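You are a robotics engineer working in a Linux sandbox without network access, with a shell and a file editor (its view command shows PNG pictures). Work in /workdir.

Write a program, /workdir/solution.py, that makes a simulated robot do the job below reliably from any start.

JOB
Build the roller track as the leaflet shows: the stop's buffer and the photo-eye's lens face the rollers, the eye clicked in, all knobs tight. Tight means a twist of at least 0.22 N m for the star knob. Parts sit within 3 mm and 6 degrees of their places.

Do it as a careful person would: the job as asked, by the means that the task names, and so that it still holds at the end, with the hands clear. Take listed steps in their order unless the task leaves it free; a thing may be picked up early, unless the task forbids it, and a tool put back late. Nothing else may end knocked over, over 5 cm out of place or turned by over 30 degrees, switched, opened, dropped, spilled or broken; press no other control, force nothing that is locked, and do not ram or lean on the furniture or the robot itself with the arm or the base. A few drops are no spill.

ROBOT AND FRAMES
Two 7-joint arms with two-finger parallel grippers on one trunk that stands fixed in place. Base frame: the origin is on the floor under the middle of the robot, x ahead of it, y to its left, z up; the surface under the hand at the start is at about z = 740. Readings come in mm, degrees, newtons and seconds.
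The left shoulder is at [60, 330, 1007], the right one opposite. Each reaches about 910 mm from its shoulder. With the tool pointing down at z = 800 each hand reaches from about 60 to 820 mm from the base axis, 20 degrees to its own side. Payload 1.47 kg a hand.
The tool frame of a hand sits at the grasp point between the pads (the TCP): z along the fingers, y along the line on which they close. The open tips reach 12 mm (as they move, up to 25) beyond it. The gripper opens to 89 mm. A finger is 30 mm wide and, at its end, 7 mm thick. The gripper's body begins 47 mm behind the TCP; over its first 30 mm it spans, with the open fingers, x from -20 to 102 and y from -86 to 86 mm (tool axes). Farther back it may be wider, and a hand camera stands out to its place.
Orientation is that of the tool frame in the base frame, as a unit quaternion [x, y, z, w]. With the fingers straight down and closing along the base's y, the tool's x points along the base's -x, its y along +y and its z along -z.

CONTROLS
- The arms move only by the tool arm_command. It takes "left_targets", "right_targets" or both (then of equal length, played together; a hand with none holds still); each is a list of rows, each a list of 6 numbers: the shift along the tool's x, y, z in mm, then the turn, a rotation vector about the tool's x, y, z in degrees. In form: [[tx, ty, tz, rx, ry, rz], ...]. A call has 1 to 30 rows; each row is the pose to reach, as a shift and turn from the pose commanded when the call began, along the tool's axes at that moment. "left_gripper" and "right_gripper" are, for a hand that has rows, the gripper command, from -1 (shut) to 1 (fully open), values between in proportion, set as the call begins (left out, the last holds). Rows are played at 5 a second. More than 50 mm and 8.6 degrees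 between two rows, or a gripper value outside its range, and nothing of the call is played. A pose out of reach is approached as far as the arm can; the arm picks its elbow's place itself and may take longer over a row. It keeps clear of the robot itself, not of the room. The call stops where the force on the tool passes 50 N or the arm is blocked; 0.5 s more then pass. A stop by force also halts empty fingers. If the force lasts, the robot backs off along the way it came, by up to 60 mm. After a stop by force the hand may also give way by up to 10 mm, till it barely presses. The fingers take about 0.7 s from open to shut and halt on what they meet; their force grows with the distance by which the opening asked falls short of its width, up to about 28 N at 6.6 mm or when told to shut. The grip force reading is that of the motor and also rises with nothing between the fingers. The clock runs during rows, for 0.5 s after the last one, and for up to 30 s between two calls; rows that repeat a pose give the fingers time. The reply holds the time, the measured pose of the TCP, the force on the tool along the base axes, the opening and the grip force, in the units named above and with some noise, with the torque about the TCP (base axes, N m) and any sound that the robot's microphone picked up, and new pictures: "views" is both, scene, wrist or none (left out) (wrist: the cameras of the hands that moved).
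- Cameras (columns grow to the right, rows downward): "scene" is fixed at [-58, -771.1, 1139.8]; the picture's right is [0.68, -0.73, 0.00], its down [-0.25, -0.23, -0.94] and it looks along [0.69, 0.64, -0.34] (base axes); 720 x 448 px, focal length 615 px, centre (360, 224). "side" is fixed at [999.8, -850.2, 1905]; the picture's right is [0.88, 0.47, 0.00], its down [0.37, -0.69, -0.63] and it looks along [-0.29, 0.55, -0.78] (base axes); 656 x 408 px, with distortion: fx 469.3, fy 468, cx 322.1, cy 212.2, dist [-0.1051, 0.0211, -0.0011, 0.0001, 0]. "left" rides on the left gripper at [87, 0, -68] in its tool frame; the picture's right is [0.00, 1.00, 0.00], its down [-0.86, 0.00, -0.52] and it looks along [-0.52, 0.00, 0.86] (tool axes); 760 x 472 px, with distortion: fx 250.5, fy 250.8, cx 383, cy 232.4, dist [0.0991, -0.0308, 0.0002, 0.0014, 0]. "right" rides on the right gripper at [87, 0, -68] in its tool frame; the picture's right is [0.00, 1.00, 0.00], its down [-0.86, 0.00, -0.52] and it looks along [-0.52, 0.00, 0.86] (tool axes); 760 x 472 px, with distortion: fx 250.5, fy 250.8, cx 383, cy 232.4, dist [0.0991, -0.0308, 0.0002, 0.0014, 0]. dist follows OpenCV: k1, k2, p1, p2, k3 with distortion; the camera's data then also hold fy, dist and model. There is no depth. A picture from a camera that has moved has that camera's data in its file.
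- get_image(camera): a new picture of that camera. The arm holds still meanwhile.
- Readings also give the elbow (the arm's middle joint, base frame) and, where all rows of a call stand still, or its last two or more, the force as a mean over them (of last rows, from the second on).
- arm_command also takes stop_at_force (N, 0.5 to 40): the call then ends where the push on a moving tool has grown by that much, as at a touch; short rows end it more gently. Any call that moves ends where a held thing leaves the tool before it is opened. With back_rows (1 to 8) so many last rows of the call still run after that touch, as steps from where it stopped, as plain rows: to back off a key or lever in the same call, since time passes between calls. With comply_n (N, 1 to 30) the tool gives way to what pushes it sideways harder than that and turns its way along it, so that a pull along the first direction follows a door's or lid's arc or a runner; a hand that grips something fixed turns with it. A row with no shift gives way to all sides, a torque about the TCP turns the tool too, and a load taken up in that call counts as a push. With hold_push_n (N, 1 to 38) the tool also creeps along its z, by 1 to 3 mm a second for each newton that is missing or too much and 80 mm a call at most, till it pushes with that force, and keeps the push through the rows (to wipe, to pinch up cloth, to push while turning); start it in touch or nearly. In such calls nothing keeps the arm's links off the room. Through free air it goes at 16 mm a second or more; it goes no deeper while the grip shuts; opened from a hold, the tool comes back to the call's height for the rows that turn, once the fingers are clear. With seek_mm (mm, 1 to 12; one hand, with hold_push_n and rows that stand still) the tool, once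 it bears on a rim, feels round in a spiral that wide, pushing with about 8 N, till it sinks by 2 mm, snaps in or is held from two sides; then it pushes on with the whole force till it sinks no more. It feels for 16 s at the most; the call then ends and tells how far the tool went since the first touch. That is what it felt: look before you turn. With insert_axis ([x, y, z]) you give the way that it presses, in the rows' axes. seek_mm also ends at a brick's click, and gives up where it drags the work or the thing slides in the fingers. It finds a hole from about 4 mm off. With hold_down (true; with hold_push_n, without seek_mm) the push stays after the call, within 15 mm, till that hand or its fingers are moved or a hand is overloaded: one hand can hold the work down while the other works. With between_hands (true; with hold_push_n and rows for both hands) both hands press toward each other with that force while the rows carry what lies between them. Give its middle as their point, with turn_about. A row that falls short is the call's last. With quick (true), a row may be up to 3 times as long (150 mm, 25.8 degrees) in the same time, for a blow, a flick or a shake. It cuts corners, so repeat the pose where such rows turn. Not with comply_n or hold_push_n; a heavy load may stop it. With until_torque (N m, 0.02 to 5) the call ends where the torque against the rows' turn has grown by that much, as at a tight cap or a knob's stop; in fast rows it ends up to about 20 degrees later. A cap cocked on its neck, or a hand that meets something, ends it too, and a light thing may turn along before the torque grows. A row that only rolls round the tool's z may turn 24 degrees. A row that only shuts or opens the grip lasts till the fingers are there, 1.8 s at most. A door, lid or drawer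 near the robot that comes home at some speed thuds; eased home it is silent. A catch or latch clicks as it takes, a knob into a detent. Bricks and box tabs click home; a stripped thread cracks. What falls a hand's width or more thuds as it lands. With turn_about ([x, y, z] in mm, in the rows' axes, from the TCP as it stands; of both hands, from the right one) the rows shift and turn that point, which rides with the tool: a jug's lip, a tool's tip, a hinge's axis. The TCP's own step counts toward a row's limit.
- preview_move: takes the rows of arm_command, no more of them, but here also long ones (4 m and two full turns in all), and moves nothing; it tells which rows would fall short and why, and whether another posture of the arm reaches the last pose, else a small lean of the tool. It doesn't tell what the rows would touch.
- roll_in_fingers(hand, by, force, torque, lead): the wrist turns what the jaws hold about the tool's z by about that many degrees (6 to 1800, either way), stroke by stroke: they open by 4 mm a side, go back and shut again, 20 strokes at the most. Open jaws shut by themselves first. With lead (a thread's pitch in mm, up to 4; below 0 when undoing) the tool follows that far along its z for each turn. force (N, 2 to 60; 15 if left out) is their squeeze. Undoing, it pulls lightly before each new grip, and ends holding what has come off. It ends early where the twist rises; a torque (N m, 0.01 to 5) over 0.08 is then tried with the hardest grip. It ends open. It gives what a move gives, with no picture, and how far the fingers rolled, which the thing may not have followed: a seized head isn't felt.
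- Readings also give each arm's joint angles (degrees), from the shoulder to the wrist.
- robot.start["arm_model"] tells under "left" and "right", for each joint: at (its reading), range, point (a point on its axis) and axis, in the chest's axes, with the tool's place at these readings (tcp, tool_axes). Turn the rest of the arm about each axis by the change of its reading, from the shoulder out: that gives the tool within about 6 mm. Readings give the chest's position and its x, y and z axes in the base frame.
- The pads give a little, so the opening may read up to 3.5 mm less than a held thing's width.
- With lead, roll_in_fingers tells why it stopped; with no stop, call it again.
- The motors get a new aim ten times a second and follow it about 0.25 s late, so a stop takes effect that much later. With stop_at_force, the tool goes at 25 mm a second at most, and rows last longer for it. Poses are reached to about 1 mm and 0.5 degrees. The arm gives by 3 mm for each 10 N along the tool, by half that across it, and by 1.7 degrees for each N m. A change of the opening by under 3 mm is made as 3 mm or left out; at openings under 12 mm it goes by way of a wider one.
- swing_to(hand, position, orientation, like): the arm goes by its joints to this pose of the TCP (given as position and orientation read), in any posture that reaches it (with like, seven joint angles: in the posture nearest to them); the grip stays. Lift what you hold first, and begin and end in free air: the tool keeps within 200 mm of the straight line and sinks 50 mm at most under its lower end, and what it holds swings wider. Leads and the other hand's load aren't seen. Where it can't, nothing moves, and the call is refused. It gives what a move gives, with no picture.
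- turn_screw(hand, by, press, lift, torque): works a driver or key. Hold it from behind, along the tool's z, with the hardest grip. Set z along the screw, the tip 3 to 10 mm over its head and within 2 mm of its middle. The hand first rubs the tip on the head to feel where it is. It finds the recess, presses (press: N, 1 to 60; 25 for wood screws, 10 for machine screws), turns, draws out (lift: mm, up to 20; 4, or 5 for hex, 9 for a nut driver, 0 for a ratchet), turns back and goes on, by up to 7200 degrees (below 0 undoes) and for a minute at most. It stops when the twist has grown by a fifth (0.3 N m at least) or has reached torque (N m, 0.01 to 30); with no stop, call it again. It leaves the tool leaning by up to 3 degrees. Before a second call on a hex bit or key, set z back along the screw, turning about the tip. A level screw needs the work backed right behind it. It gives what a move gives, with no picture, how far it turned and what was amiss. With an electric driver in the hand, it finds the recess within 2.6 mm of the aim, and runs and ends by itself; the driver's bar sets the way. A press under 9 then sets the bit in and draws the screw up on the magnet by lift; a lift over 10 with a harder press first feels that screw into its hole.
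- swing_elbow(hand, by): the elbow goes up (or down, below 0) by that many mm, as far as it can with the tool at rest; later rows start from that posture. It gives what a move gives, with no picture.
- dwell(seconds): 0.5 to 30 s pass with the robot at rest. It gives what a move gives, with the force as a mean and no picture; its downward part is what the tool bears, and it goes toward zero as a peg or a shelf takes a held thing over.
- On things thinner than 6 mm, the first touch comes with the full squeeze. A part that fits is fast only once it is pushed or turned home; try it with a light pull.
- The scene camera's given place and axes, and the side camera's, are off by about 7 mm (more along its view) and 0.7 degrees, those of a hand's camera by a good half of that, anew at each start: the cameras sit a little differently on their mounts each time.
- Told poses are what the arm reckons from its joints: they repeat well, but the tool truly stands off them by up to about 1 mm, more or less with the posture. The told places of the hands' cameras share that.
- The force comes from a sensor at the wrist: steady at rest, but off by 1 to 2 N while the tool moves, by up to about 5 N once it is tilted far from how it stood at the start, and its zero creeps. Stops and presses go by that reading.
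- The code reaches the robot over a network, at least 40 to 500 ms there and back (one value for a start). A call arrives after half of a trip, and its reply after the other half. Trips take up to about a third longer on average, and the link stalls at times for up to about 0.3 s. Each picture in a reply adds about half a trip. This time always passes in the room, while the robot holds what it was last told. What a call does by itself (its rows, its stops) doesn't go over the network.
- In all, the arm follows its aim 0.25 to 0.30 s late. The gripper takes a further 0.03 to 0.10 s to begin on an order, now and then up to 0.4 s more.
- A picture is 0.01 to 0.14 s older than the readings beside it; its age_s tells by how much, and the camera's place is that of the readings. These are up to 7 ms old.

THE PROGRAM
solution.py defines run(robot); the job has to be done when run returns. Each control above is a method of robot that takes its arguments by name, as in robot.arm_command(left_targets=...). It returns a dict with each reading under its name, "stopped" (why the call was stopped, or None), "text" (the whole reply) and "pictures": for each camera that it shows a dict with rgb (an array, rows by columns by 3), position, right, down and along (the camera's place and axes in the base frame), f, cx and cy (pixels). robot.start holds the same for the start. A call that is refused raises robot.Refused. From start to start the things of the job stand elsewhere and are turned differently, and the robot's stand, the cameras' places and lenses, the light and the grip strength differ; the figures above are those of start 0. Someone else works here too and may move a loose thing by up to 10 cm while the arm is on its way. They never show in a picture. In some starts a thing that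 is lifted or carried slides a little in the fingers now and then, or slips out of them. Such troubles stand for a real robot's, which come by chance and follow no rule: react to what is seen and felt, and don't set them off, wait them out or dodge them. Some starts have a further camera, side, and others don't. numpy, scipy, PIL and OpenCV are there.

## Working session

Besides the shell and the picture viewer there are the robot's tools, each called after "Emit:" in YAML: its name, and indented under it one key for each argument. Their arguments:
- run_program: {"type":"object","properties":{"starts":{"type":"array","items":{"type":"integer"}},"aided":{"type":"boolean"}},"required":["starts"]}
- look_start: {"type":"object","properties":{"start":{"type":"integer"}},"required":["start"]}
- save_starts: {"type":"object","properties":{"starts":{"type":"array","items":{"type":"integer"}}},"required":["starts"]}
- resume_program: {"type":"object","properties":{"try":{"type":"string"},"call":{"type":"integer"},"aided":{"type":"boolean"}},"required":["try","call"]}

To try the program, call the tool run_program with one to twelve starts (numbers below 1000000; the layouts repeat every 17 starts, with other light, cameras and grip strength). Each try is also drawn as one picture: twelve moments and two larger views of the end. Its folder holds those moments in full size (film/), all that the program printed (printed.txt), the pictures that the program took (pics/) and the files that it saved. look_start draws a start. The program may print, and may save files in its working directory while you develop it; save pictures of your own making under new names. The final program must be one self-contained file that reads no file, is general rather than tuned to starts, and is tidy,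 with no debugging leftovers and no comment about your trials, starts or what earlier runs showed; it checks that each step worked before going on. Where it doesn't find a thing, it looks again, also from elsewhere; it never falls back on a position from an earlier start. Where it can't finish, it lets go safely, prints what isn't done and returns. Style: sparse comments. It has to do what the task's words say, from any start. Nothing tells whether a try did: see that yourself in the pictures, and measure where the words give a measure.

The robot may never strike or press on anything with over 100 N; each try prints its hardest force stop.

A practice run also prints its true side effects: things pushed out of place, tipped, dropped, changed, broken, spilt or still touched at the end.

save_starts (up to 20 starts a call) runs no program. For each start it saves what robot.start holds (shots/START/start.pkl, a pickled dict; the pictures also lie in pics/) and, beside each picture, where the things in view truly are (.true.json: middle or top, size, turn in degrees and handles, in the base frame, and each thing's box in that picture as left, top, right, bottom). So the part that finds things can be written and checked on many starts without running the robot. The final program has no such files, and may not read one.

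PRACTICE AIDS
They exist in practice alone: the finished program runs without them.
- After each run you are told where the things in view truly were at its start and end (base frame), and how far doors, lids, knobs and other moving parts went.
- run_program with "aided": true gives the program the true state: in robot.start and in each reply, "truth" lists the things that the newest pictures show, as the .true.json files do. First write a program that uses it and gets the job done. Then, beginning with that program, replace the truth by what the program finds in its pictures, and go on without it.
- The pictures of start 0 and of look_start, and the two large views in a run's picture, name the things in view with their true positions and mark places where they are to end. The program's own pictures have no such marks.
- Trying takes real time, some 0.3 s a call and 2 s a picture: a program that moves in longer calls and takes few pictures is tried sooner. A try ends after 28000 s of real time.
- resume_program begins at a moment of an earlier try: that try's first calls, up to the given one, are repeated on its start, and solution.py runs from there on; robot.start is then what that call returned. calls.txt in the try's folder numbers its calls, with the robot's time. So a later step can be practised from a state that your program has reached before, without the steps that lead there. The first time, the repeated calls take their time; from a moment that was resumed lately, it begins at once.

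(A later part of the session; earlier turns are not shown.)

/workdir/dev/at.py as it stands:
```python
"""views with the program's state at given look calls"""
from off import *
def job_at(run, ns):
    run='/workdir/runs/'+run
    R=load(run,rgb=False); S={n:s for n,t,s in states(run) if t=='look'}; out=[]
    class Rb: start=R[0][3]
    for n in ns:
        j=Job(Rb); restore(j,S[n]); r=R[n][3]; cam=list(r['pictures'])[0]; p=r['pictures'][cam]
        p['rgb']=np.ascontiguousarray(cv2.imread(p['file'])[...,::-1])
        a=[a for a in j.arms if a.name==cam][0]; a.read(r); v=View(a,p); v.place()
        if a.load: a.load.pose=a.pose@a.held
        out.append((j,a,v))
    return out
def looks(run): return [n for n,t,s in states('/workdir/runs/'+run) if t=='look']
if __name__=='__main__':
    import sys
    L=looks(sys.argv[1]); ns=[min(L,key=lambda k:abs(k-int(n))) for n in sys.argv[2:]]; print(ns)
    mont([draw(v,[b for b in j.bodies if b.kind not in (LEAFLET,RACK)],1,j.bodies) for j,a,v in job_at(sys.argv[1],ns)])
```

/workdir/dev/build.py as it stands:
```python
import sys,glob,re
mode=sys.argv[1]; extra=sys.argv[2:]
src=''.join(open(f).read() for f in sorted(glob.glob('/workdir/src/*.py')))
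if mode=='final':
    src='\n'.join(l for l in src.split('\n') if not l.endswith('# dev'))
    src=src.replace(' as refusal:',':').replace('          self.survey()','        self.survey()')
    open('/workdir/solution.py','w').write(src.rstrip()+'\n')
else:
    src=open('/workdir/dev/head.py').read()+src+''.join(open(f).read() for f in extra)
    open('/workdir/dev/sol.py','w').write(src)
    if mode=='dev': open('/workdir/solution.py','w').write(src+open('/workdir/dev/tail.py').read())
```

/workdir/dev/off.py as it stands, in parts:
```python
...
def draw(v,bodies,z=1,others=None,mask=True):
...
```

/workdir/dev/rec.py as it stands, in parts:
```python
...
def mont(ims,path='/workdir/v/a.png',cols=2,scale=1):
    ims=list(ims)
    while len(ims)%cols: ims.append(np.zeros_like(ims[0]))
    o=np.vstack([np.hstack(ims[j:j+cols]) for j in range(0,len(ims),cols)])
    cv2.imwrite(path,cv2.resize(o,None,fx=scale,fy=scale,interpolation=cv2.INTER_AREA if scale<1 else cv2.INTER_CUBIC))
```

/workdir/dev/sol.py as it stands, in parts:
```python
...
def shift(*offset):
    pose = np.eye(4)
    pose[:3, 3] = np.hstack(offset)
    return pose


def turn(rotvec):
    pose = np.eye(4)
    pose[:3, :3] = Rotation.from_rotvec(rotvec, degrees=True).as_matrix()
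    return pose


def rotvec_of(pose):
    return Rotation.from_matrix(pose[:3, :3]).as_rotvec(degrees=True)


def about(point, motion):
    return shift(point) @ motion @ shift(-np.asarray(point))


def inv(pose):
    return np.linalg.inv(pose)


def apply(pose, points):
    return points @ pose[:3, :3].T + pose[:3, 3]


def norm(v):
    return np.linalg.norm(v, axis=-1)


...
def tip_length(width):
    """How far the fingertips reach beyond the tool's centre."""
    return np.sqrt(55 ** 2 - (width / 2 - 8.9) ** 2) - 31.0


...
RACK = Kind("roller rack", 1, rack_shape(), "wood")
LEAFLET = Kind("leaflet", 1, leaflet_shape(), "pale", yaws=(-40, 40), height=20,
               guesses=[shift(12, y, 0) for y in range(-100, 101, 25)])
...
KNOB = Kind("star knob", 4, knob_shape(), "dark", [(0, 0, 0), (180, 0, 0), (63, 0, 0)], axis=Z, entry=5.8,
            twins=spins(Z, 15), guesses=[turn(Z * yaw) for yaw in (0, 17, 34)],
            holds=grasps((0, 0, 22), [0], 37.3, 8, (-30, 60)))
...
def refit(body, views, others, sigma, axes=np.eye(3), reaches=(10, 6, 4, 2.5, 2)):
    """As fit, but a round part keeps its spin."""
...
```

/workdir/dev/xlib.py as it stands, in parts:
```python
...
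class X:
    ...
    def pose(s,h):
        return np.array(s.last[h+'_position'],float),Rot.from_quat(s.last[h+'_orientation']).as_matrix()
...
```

View /workdir/v/a.png

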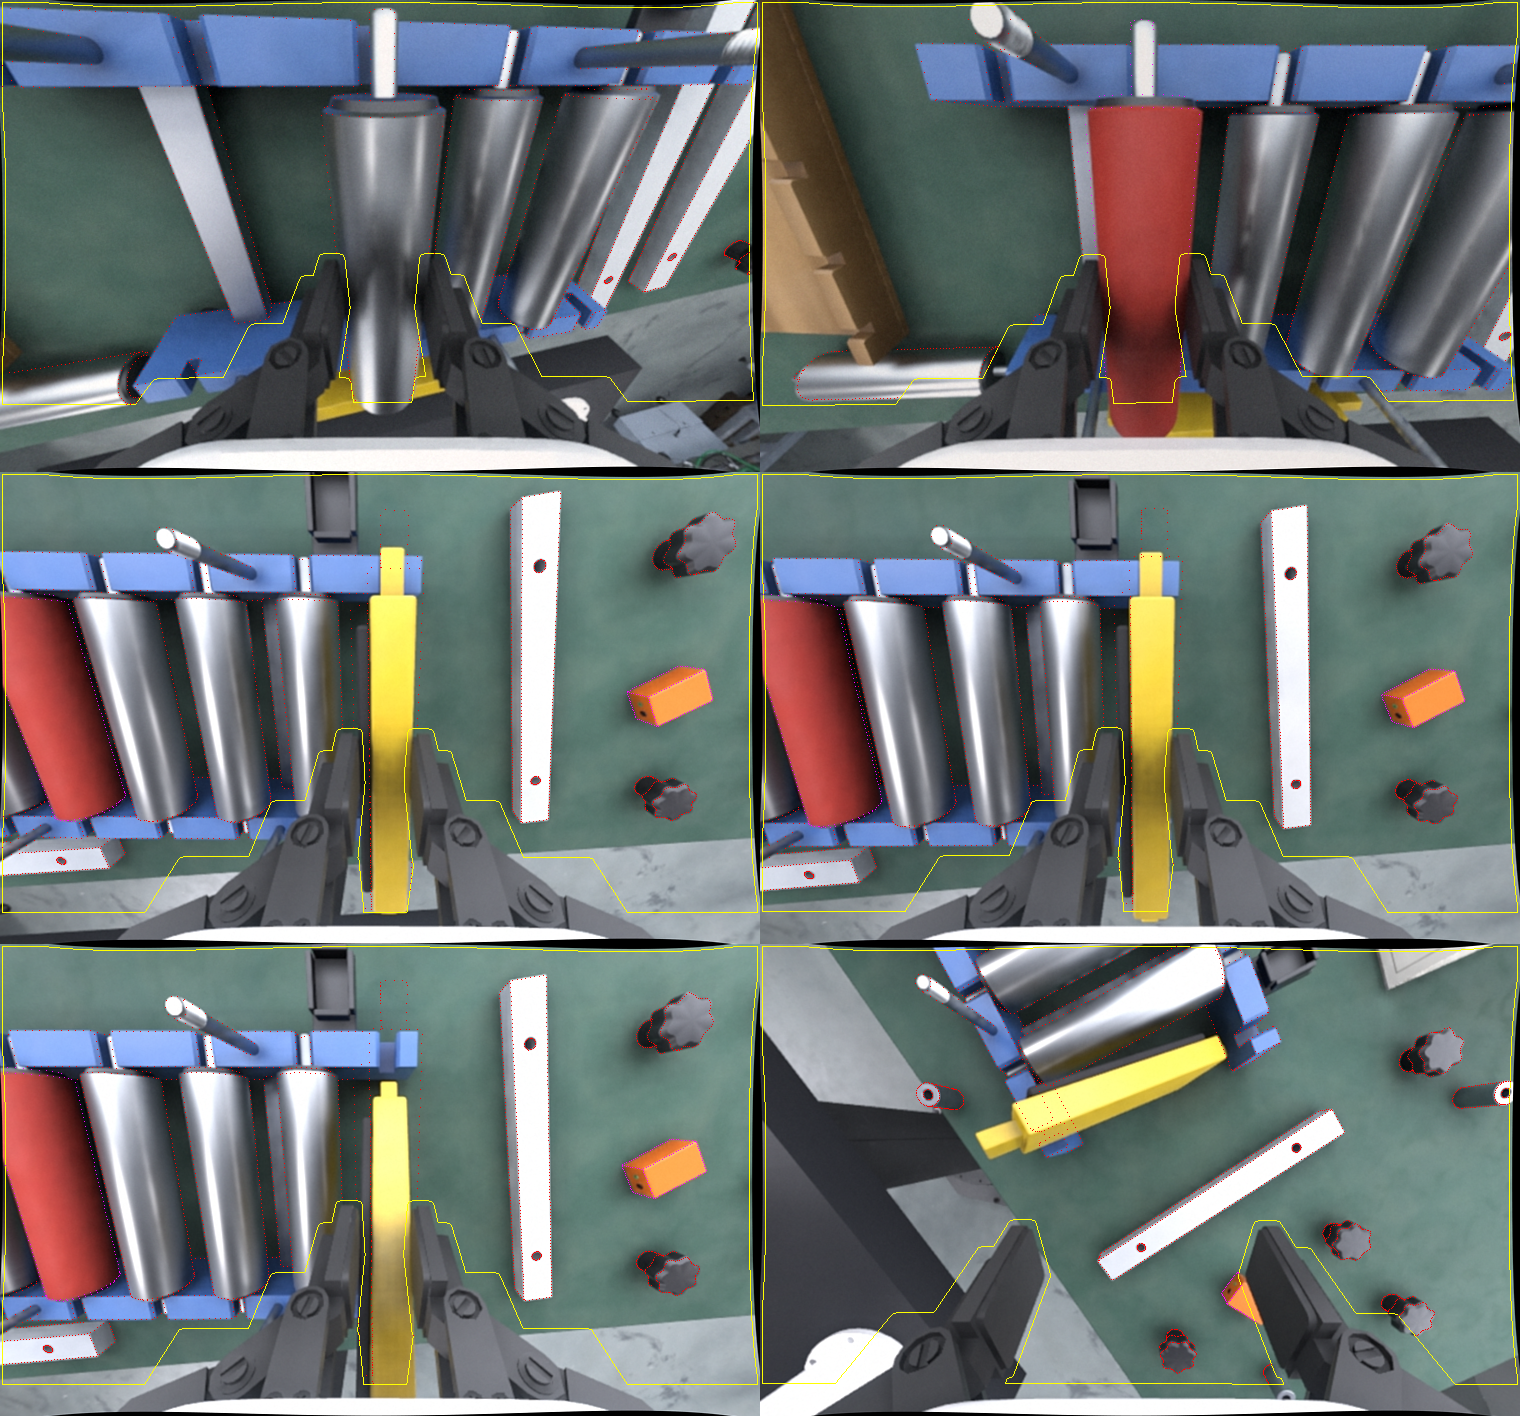

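```bash
cd /workdir; F='   ? \|have\|route\|  stop .*changed by\|frame 0\|elbow\|above\|load scores'; for s in 73 83 81 82 84 75 88; do echo == $s; grep -v "$F" runs/012_start$s/log.txt | grep -B4 -A3 'SETBACK.*\(slipped\|not where\)' | cut -c1-190 | head -34; done
```

```text
== 73
[211 503] move guide rail [-20.  90. 103.] left cost 8.11 from [ 533.   -201.89  749.24] to [659.47 102.06 843.  ] lean 8.00
[215 515]   seen guide rail 0.94 [-0.02 -0.21  0.02] [ 0.  -0.  -0.1]
[218 521]   gripped 26.10 [-0.12  0.66 -0.21] [-0.08 -0.25  0.84]
[220 524]   stop left stopped in row 5 (left hand): the held thing left the tool; the commanded pose is now the measured one [ 530.7 -201.9  925.3] [ 0.  -0.2  0.6]
[220 524] SETBACK the guide rail slipped out
[229 543] search guide rail [array([ 533.94, -175.13,  753.03])]
[229 543] move guide rail [-20.  90. 103.] right cost 9.73 from [ 615.94 -263.95  749.42] to [659.47 102.06 843.  ] lean 22.00
[231 551]   seen guide rail 0.95 [-0.37 -0.06  0.03] [-0.    0.    0.04]
== 83
[146 334] move spacer [-110.   90.   78.] left cost 10.83 from [594.08 -92.71 755.99] to [664.74 237.34 818.  ] lean 0.00
[149 341]   seen spacer 0.64 [ 0.04  0.05 -0.01] [ 0.  0. -0.]
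[152 347]   gripped 19.50 [-0.02  0.16  0.33] [-0.1   0.15  0.2 ]
[154 350]   stop left stopped in row 7 (left hand): the held thing left the tool; the commanded pose is now the measured one [602.8 -54.2 925.5] [0.  0.2 0.4]
[154 350] SETBACK the spacer slipped out
[163 368] search spacer [array([586.65, -74.89, 750.  ])]
[163 368] move spacer [-110.   90.   78.] right cost 11.35 from [ 772.42 -173.24  756.18] to [664.74 237.34 818.  ] lean 37.00
[166 375]   seen spacer 0.92 [-0.25  0.21 -0.01] [-0.  0. -0.]
--
[235 525] move guide rail [-20. -90. 103.] right cost 7.11 from [ 563.84 -195.84  749.25] to [498.9  123.39 843.  ] lean 0.00
[239 534]   seen guide rail 0.92 [-0.08 -0.06  0.03] [-0.    0.01 -0.03]
[242 539]   gripped 26.00 [-0.06  0.3  -0.13] [0.23 0.5  0.71]
[244 542]   stop right stopped in row 4 (right hand): the held thing left the tool; the commanded pose is now the measured one [ 562.9 -195.9  883.2] [ 0.3  0.4 -0.4]
[244 542] SETBACK the guide rail slipped out
[251 554] search guide rail [array([ 565.47, -189.25,  749.01])]
[251 554] move guide rail [-20. -90. 103.] right cost 7.11 from [ 565.47 -189.25  749.01] to [498.9  123.39 843.  ] lean 0.00
[253 562]   seen guide rail 0.90 [-0.31 -0.22  0.04] [-0.    0.01 -0.02]
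== 81
[47 145] move steel roller [40.   0.  53.3] left cost 8.87 from [811.55 493.16 754.06] to [616.28  92.42 793.3 ] lean 17.96
[50 154]   seen steel roller 0.41 [-2.02 -1.01 -0.  ] [-0.    0.   -0.76]
[55 167] search steel roller []
[61 181] search steel roller [array([809.07, 489.06, 757.93])]
[61 181] SETBACK the steel roller was not where it had been
[63 187] move steel roller [40.   0.  53.3] left cost 8.88 from [809.07 489.06 757.93] to [616.28  92.42 793.3 ] lean 17.96
[65 192]   seen steel roller 0.44 [-0.06 -0.59  0.01] [ 0.    0.   -0.41]
[68 199]   gripped 38.10 [0.5  0.02 0.59] [ 0.06 -0.37  0.38]
== 82
[469 853] SETBACK the hand did not get there
[472 861]   stop left stopped in row 19 (left hand): the arm was blocked; the commanded pose is now the measured one [ 605.9 -142.8  903.3] [-5.   1.3 -9.8]
[472 861] SETBACK the hand was stopped on its way
[476 868]   stop left stopped in row 8 (left hand): the held thing left the tool; the commanded pose is now the measured one [547.7  65.2 920.5] [0.5 0.3 0. ]
[476 868] SETBACK the star knob slipped out
[483 880] search star knob []
[489 891] search star knob [array([ 411.88, -141.13,  753.75])]
[489 891] move star knob [-110.    90.   119.2] left cost 7.00 from [ 411.88 -141.13  753.75] to [716.72 228.02 859.2 ] lean 8.00
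[491 896]   seen star knob 0.19 [-1.21  0.57 -0.  ] [-0.  0.  0.]
[498 911] search star knob [array([ 572.13, -206.63,  753.75])]
[498 911] SETBACK the star knob was not where it had been
[500 914] move star knob [-110.    90.   119.2] right cost 9.76 from [ 842.28 -403.78  753.73] to [716.72 228.02 859.2 ] lean 45.00
[503 921]   seen star knob 0.74 [ 0.22 -0.38  0.01] [-0.  0. -0.]
[506 926]   gripped 37.70 [0.68 0.91 0.11] [ 0.15  1.46 -0.8 ]
== 84
[64 168]   verify steel roller 0.72 [ 0.55 -0.25 -0.08] [-0.2  -0.   -0.23]
[64 168] move steel roller [40.   0.  53.3] left cost 8.86 from [666.57 369.57 759.05] to [490.87 -17.69 793.3 ] lean 12.78
[67 175]   seen steel roller 0.35 [-1.44 -0.44 -0.01] [ 0.   -0.    1.14]
[72 185] search steel roller [array([664.87, 369.25, 758.84])]
[72 185] SETBACK the steel roller was not where it had been
[74 189] move steel roller [40.   0.  53.3] left cost 8.89 from [664.87 369.25 758.84] to [490.87 -17.69 793.3 ] lean 12.78
[76 195]   seen steel roller 0.49 [-1.03 -0.27  0.01] [0.   0.01 1.06]
[79 201]   gripped 37.20 [0.   0.57 0.59] [-1.02 -0.36  0.38]
== 75
== 88
```

```bash
cd /workdir; for s in 73 83 81 82 84 75; do echo == $s; grep 'pushed\|heard' runs/012_start$s/log.txt | cut -c1-90 | head -8;  grep 'lowered' runs/012_start$s/log.txt | awk '{printf "%s/%s ", $7,$9}'; echo; grep '  load [01]' runs/012_start$s/log.txt | python3 -c "
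import sys,re
o=[]
for l in sys.stdin:
    v=[float(x) for x in re.findall(r'-?\d+\.\d*',l)]
    if max(map(abs,v[1:4]))>1.8 or max(map(abs,v[4:]))>2 or v[0]<.6: o.append(l.strip())
print('\n'.join(o[:8]))"; done
```

```text
== 73
[145 364]   pushed 10 -0.40 [-1.87  0.19 13.11] False
[146 366]   text heard: snap
[146 366]   pushed 14 -1.40 [-4.35 -1.45 18.48] True
0.17/24 0.49/24 0.76/24 0.38/24 0.58/24 0.49/36 1.24/10 0.42/63 0.50/63 0.70/63 62.91/63 0.59/63 0.74/31 
[130 328]   load 0.99 [-3.02  0.    2.2 ] [-0.01 -2.42  0.  ]
== 83
[140 325]   pushed 10 -0.30 [-5.92  4.52 15.15] False
[141 327]   pushed 14 -0.40 [-8.99  6.   20.18] False
[142 328]   text heard: snap
[142 328]   pushed 18 -1.70 [-11.01   7.12  23.86] True
[546 1030]   text heard: thud
0.38/24 0.66/24 0.28/24 0.41/24 1.17/24 1.45/36 0.01/10 -0.00/63 -0.55/63 0.35/63 -0.86/63 0.59/31 4.33/31 31.17/31 2.96/31 1.37/5.80 
[137 319]   load 0.99 [-2.06  0.03  0.96] [-0.01 -0.65 -0.  ]
[502 966]   load 0.78 [0.49 0.51 0.28] [-0.47  2.41 -0.07]
== 81
[172 446]   pushed 10 -0.20 [-2.03  2.61 11.09] False
[173 448]   pushed 14 -0.30 [-4.8   3.82 15.89] False
[174 450]   pushed 18 -0.40 [-7.72  5.24 20.5 ] False
[175 452]   text heard: snap
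[175 452]   pushed 22 -1.60 [-8.55  6.85 23.71] True
-0.01/24 -0.61/24 0.21/24 0.73/24 0.72/24 1.54/36 0.82/10 -0.18/63 0.20/63 0.74/63 62.03/63 62.58/63 0.41/63 0.42/31 30.92/31 0.51/31 0.46/5.80 
[510 1114]   load 0.79 [0.3  0.28 0.43] [0.68 3.26 0.1 ]
== 82
[150 327]   pushed 10 0.57 [-5.46 -2.8  11.64] False
[151 329]   pushed 14 0.47 [-7.49 -3.83 15.45] False
[152 330]   text heard: snap
[152 330]   pushed 18 -0.73 [-10.55  -5.53  18.88] True
0.54/24 0.77/24 0.76/24 0.70/24 0.54/24 0.53/36 -2.96/10 -0.10/63 0.07/63 0.29/63 0.81/63 0.60/31 0.82/31 0.85/5.80 
[147 321]   load 0.98 [-2.35  0.    2.65] [-0.01  1.78  0.01]
[468 852]   load 0.85 [0.09 0.48 0.66] [-0.12  2.47 -0.02]
== 84
[174 401]   pushed 10 -0.40 [-4.22 -1.8  15.36] False
[175 402]   text heard: snap
[175 402]   pushed 14 -1.40 [-7.64 -2.81 21.43] True
0.08/24 0.79/24 -0.15/24 0.70/24 -0.04/24 0.72/36 1.71/10 0.14/63 0.41/63 62.48/63 2.04/63 0.46/63 0.83/31 0.61/31 0.35/5.80 
[96 237]   load 0.65 [-0.58  0.07  0.08] [ 0.01 -2.75 -0.05]
[157 364]   load 0.91 [-2.06 -0.01  2.25] [ 0.02 -1.32 -0.02]
[221 493]   load 0.73 [ 2.63 -0.   -2.27] [-0.01 -1.6  -0.  ]
== 75
[139 342]   pushed 10 -1.10 [-3.18 -0.7  13.86] False
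[140 343]   pushed 14 -1.20 [-5.28 -1.37 17.91] False
[141 345]   pushed 18 -1.40 [-8.86 -2.45 23.23] False
[142 347]   pushed 22 -1.90 [-11.    -3.05  27.59] False
[143 349]   text heard: snap
[143 349]   pushed 26 -6.10 [-10.44  -0.18  28.03] True
0.08/24 0.00/24 0.22/24 -0.07/24 0.35/24 0.88/36 2.41/10 -0.30/63 -0.18/63 0.18/63 0.70/63 
[134 332]   load 0.91 [-1.14 -0.14  0.42] [ 0.04  6.35 -0.04]
```

```bash
cd /workdir/dev; python3 build.py lib; cat > inh.py <<'EOF'
from at import *
import sys,time
def scan(j,a,v):
    body=a.load; nominal=a.pose@a.held; kind=body.kind
    closing=np.abs(a.held[1,:3]).round()
    sigma=np.r_[3-2.6*closing,0.4+4*closing+12*Z*(kind is KNOB)]
    pad=apply(a.pose,np.array([0,0,tip_length(a.load_width)-8]))
    out=[]
    for down,ang in product((0,5,10),(0,-8,8,-16,16,-26,26)):
        body.pose=shift(0,0,-down)@about(pad,turn(a.pose[:3,1]*ang))@nominal
        s=refit(body,[v],[],sigma,nominal[:3,:3],(10,6,4,2.5,2))
        ch=inv(a.pose)@body.pose@inv(a.held); p=apply(inv(a.pose),pad)
        out.append((s,down,ang,apply(ch,p)-p,rotvec_of(ch),body.pose))
    body.pose=nominal; s=refit(body,[v],[],sigma/3,nominal[:3,:3],(5,3,2,2))
    print(kind.name,'tight %.2f'%s)
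    out.sort(key=lambda o:-o[0]); shown=[]
    for o in out:
        if all(norm(o[3]-q[3])>1.5 or abs(o[4][1]-q[4][1])>2 for q in shown) and len(shown)<3: shown.append(o); print('   %.2f'%o[0],o[1:3],o[3],o[4])
    body.pose=out[0][5]
ims=[]
for run,ns in eval(sys.argv[1]):
    for j,a,v in job_at(run,ns):
        t=time.time(); scan(j,a,v); ims.append(draw(v,[a.load],2,[],False)[:,450:1070])
mont(ims[:8],cols=4,scale=.65)
EOF
grep '  load [01]' ../runs/012_start83/log.txt | sed -n '12,16p'; python3 inh.py "[('012_start78',[82,127,142,155,199,207]),('012_start83',[256])]"
```

```text
[214 480]   load 0.64 [0.5  0.   0.47] [-0.   -0.79 -0.  ]
[230 516]   load 0.85 [1.43 0.53 0.72] [ 0.05 -0.07  0.12]
[259 575]   load 0.88 [-0.2  -0.    0.54] [-0.   -1.41  0.01]
[265 586]   load 0.87 [ 0.11 -0.01  0.37] [-0.   -0.8  -0.02]
[270 592]   load 0.88 [-0.16 -0.01  0.14] [-0.   -0.08  0.  ]
steel roller tight 0.44
   0.69 (0, 0) [ 0.13  0.51 -1.2 ] [-0.    0.35 -0.16]
   0.47 (0, -8) [-0.    0.32 -2.75] [-0.04 -3.87  0.51]
   0.37 (5, -26) [ 1.29 -0.73  5.57] [ -0.05 -25.25   0.2 ]
rubber roller tight 0.33
   0.71 (0, 0) [ 0.24  0.57 -0.64] [-0.06 -0.66  0.4 ]
   0.65 (5, 8) [-2.66  0.41  2.18] [-0.04  2.77  0.51]
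   0.56 (5, 0) [0.09 0.28 2.93] [-0.02  0.16  0.16]
steel roller tight 0.54
   0.83 (0, 0) [-0.38  0.28 -0.79] [0.   0.3  0.21]
   0.47 (5, -8) [-0.2  -0.83  3.26] [ 0.04 -5.98 -0.53]
   0.37 (0, -16) [-0.91 -0.15  6.15] [ 0.01 -9.89 -0.07]
guide rail tight 0.85
   0.90 (0, 8) [-0.23  0.11 -2.09] [ 0.01  0.03 -0.05]
   0.24 (5, 16) [-0.4   0.01  4.5 ] [0.   6.45 0.06]
   0.20 (0, 16) [-0.48  0.04  2.66] [0.   7.05 0.1 ]
end stop tight 0.27
   0.84 (10, -8) [-9.38  0.16 10.81] [ 0.1  -3.36 -0.06]
   0.75 (10, -16) [-8.4   0.31  7.69] [ 0.19 -9.62 -0.17]
   0.70 (10, 0) [-3.17  0.15 12.59] [ 0.1  -0.93 -0.02]
end stop tight 0.29
   0.62 (10, -26) [-3.54 -0.21 10.79] [ -0.03 -28.22  -0.06]
   0.57 (5, -26) [-2.44 -0.06  5.85] [  0.   -28.4   -0.03]
   0.53 (0, -26) [-1.13  0.11  0.22] [  0.02 -27.25   0.06]Traceback (most recent call last):
  File "/workdir/dev/inh.py", line 22, in <module>
    for j,a,v in job_at(run,ns):
                 ~~~~~~^^^^^^^^
  File "/workdir/dev/at.py", line 8, in job_at
    j=Job(Rb); restore(j,S[n]); r=R[n][3]; cam=list(r['pictures'])[0]; p=r['pictures'][cam]
                         ~^^^
KeyError: 256
```

View /workdir/v/a.png

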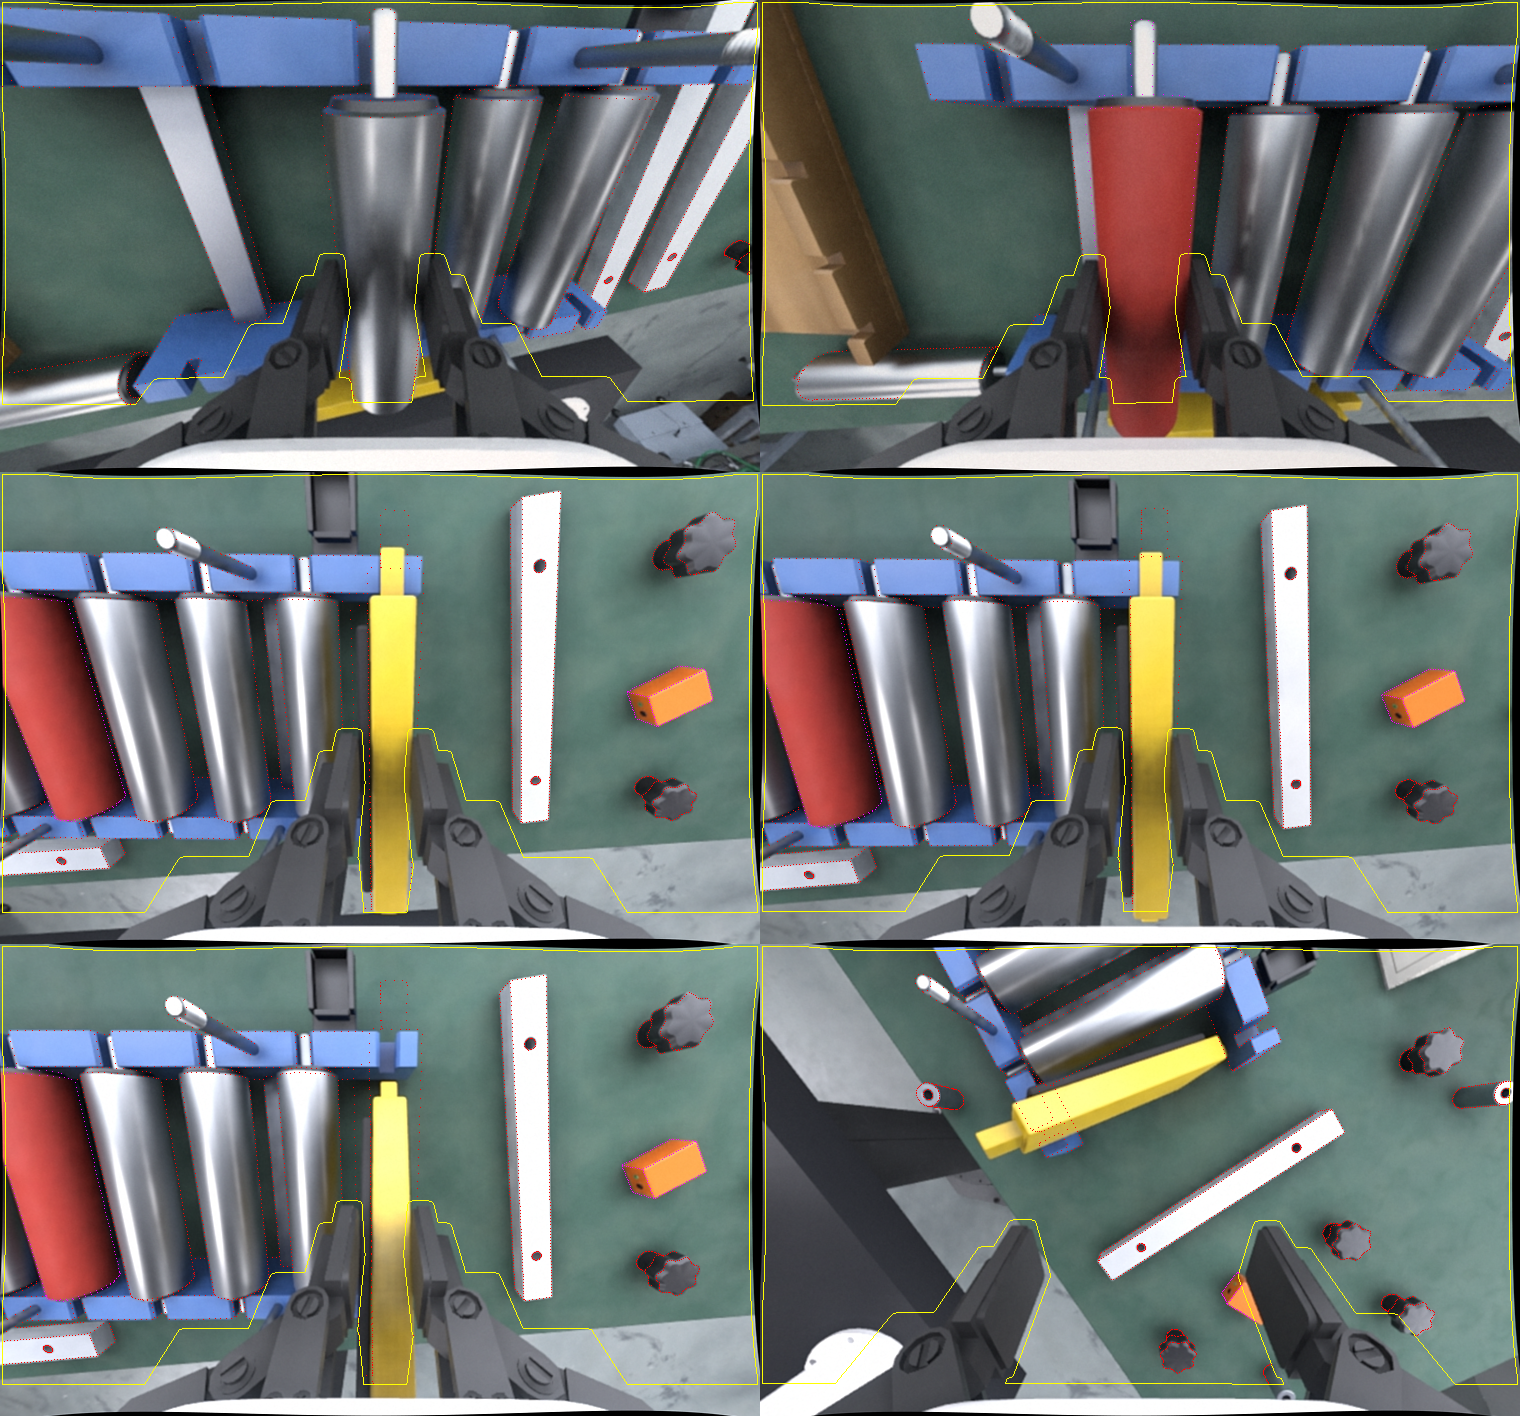

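```bash
cd /workdir/dev; grep '  load [01]\|lowered\|^.* move' ../runs/012_start78/log.txt | head -8 | cut -c1-150; python3 inh.py "[('012_start78',[55,82,88,112,127,155,199,207])]" | grep -A1 tight
```

```text
[33 70] move steel roller [100.    0.   53.3] left cost 8.85 from [667.36 288.68 769.47] to [ 514.05 -170.46  793.29] lean 0.00
[42 119]   load 0.84 [-0.08  0.56 -0.59] [0.   0.83 0.31]
[44 124]   lowered (0, 0) left -0.24 of 24 [-0.08  1.09 -0.24] [-0.1  0.  -1.4] [-0.01 -0.05  0.  ]
[47 128] move steel roller [40.   0.  53.3] left cost 9.49 from [489.43 314.5  770.22] to [ 519.78 -110.3   793.3 ] lean 12.78
[55 145]   load 0.66 [-0.27  0.39 -1.8 ] [-0.03 -0.18  0.21]
[57 150]   lowered (0, 0) left 1.80 of 24 [-0.08  0.09  1.8 ] [ 0.   0.  -1.7] [ 0.06 -0.02 -0.01]
[60 153] move steel roller [-20.    0.   53.3] left cost 8.96 from [548.51 305.92 770.21] to [525.03 -50.84 793.3 ] lean 10.00
[74 180] move steel roller [-20.    0.   53.3] left cost 8.96 from [548.12 306.03 770.65] to [525.03 -50.84 793.3 ] lean 10.00
steel roller tight 0.45
   0.69 (0, 0) [-0.3   0.55 -0.94] [-0.02  0.23  0.11]
--
steel roller tight 0.44
   0.69 (0, 0) [ 0.13  0.51 -1.2 ] [-0.    0.35 -0.16]
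--
steel roller tight 0.57
   0.62 (0, 0) [0.01 0.22 2.65] [-0.    0.09 -0.04]
--
steel roller tight 0.62
   0.70 (0, 0) [-0.1   0.3   1.84] [ 0.    0.47 -0.06]
--
rubber roller tight 0.33
   0.71 (0, 0) [ 0.24  0.57 -0.64] [-0.06 -0.66  0.4 ]
--
guide rail tight 0.85
   0.90 (0, 8) [-0.23  0.11 -2.09] [ 0.01  0.03 -0.05]
--
end stop tight 0.27
   0.84 (10, -8) [-9.38  0.16 10.81] [ 0.1  -3.36 -0.06]
--
end stop tight 0.29
   0.62 (10, -26) [-3.54 -0.21 10.79] [ -0.03 -28.22  -0.06]
```

View /workdir/v/a.png

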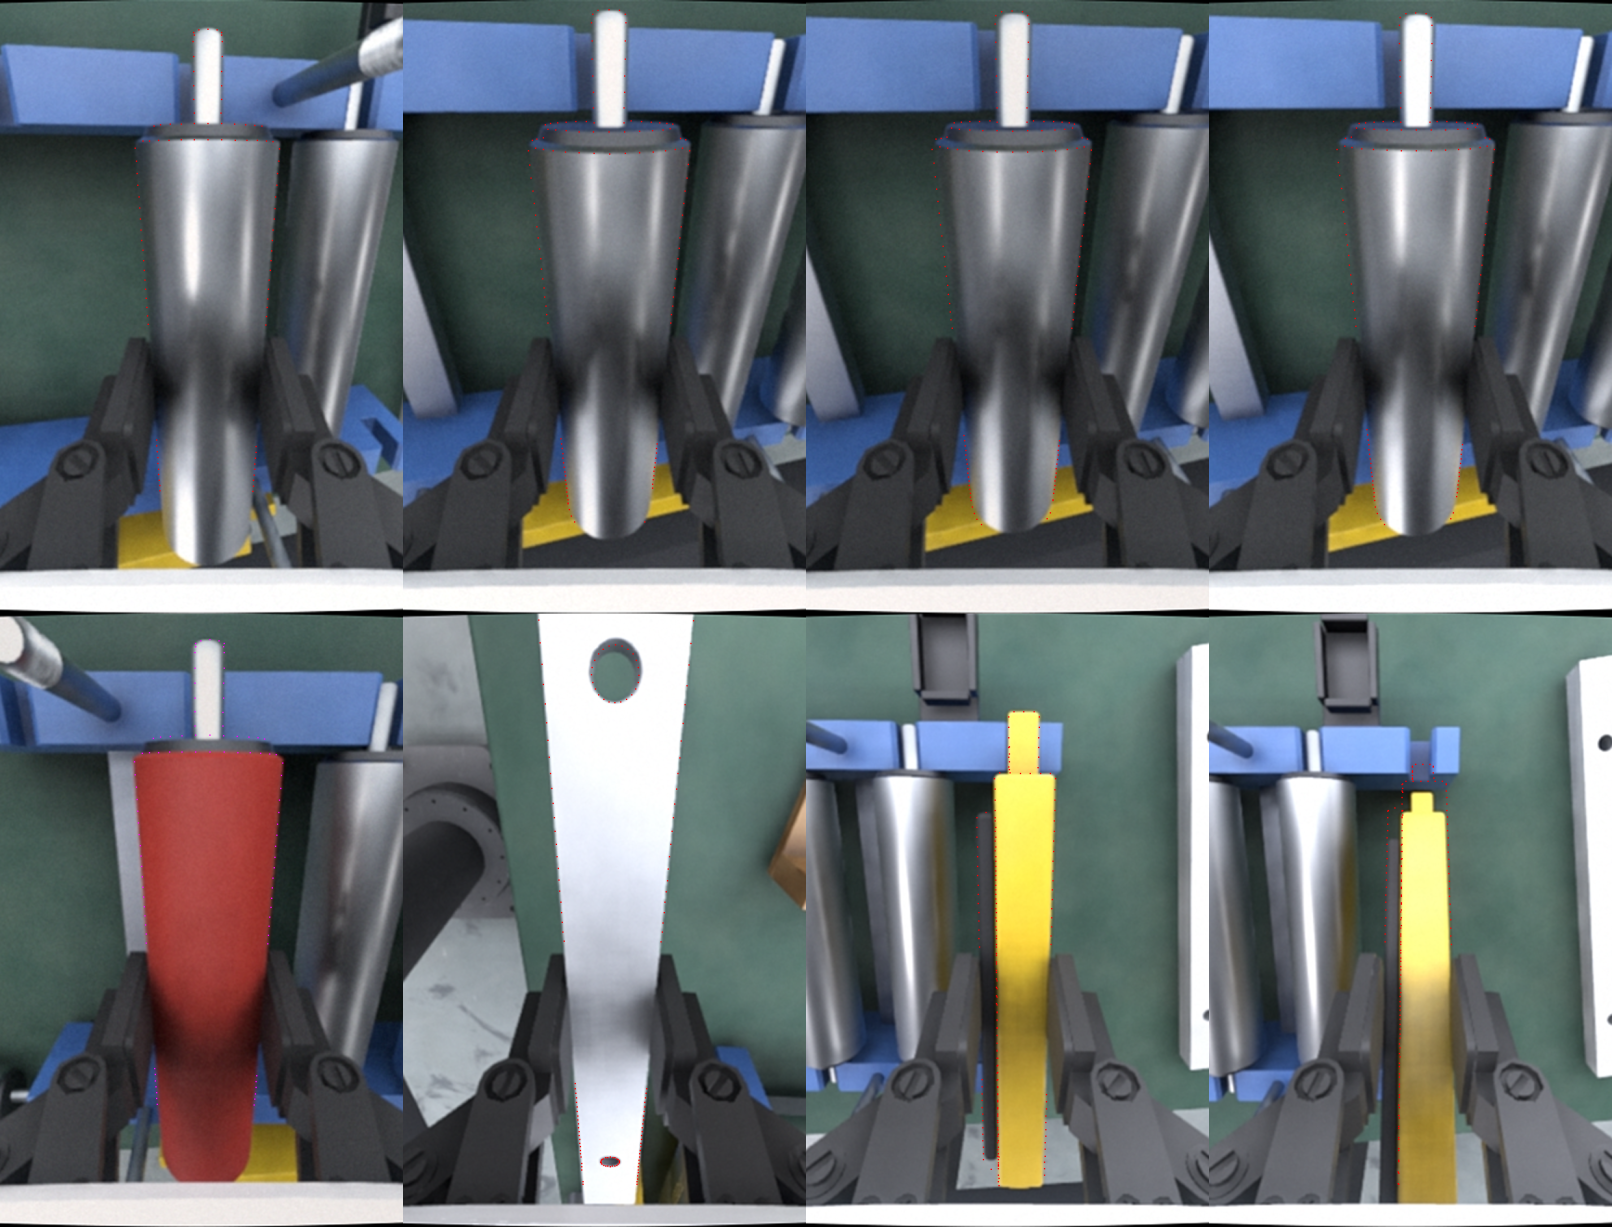

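```bash
cd /workdir; grep -v '   ? \|have\|route' runs/012_start88/log.txt | grep -A9 'move end stop' | cut -c1-210 | head -22; grep -A4 'move end stop' runs/010_start71/log.txt | cut -c1-170; cd dev;  python3 -c "
from at import *
L=looks('012_start88'); print(L[-8:])
ims=[]
for run,ns in (('012_start88',[L[-5],L[-1]]),('012_start81',[50,65]),('012_start84',[67,76])):
    for j,a,v in job_at(run,ns): ims.append(draw(v,[b for b in j.bodies if b.kind not in (LEAFLET,RACK)],1,j.bodies,False))
mont(ims)"
```

```text
[101 256] move end stop [152.    0.   25.7] right cost 18.12 from [541.36  76.5  773.  ] to [ 667.83 -141.49  765.7 ] lean 0.00
[105 267]   seen end stop 0.77 [-0.25  0.56  0.  ] [ 0.    0.   -0.08]
[107 271]   stop right stopped in row 8 (right hand): the force on the tool changed by as much as was asked; the commanded pose now l [542.   85.5 828.8] [-0.2 -0.5  0.6]
[107 271] SETBACK the fingers met something
[109 274] move end stop [152.    0.   25.7] right cost 18.43 from [541.11  77.07 773.  ] to [ 667.83 -141.49  765.7 ] lean 8.00
[109 274]   elbow right [ 19.  41.  31.  79. -22.  66. 142.]
[112 278]   seen end stop 0.78 [0.49 0.74 0.01] [ 0. -0. -0.]
[114 282]   stop right stopped in row 8 (right hand): the force on the tool changed by as much as was asked; the commanded pose now l [542.2  80.8 830.7] [-0.1  0.2  1.3]
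[114 282] SETBACK the fingers met something
[116 285] move end stop [152.    0.   25.7] right cost 20.93 from [541.6   77.81 773.01] to [ 667.83 -141.49  765.7 ] lean 8.00
[118 288]   seen end stop 0.79 [0.36 0.55 0.  ] [ 0.    0.   -0.06]
[120 292]   stop right stopped in row 7 (right hand): the force on the tool changed by as much as was asked; the commanded pose now l [542.7  80.5 830.5] [-0.3 -0.6  0.3]
[120 292] SETBACK the fingers met something
[122 295] move end stop [152.    0.   25.7] right cost 20.41 from [541.96  78.36 773.01] to [ 667.83 -141.49  765.7 ] lean 0.00
[124 299]   seen end stop 0.77 [ 1.12  1.02 -0.  ] [ 0.    0.   -0.07]
[126 303]   stop right stopped in row 8 (right hand): the force on the tool changed by as much as was asked; the commanded pose now l [543.6  79.9 829. ] [ 0.  -0.3  0.8]
[126 303] SETBACK the fingers met something
[128 306] move end stop [152.    0.   25.7] left cost 25.40 from [543.08  79.38 773.01] to [640.  507.1 740. ] lean 15.00
[132 316]   seen end stop 0.77 [ 1.03 -0.62 -0.01] [ 0.   -0.   -0.13]
[134 320]   stop left stopped in row 8 (left hand): the force on the tool changed by as much as was asked; the commanded pose now li [544.3  74.  831.7] [-0.8 -0.1  1. ]
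[134 320] SETBACK the fingers met something
[136 323] move end stop [152.    0.   25.7] left cost inf from [544.11  78.76 773.  ] to [ 667.83 -141.49  765.7 ] lean 15.00
[99 246] move end stop [152.    0.   25.7] right cost 7.72 from [535.83  77.06 773.03] to [ 668.02 -141.14  765.7 ] lean 8.00
[99 246]   route left [ 370.  400. 1000.] inward 0 height 800 gap 5.58 11
[100 250]   route right [535.86  74.85 870.8 ] inward 0 height 800 gap 33.93 14
[102 255]   seen end stop 0.88 [ 0.24 -0.21  0.01] [-0.   -0.   -0.09]
[105 260]   gripped 23.90 [-0.6   0.57 -0.  ] [-0.11 -0.11  0.45]
[90, 96, 101, 105, 112, 118, 124, 132]
```

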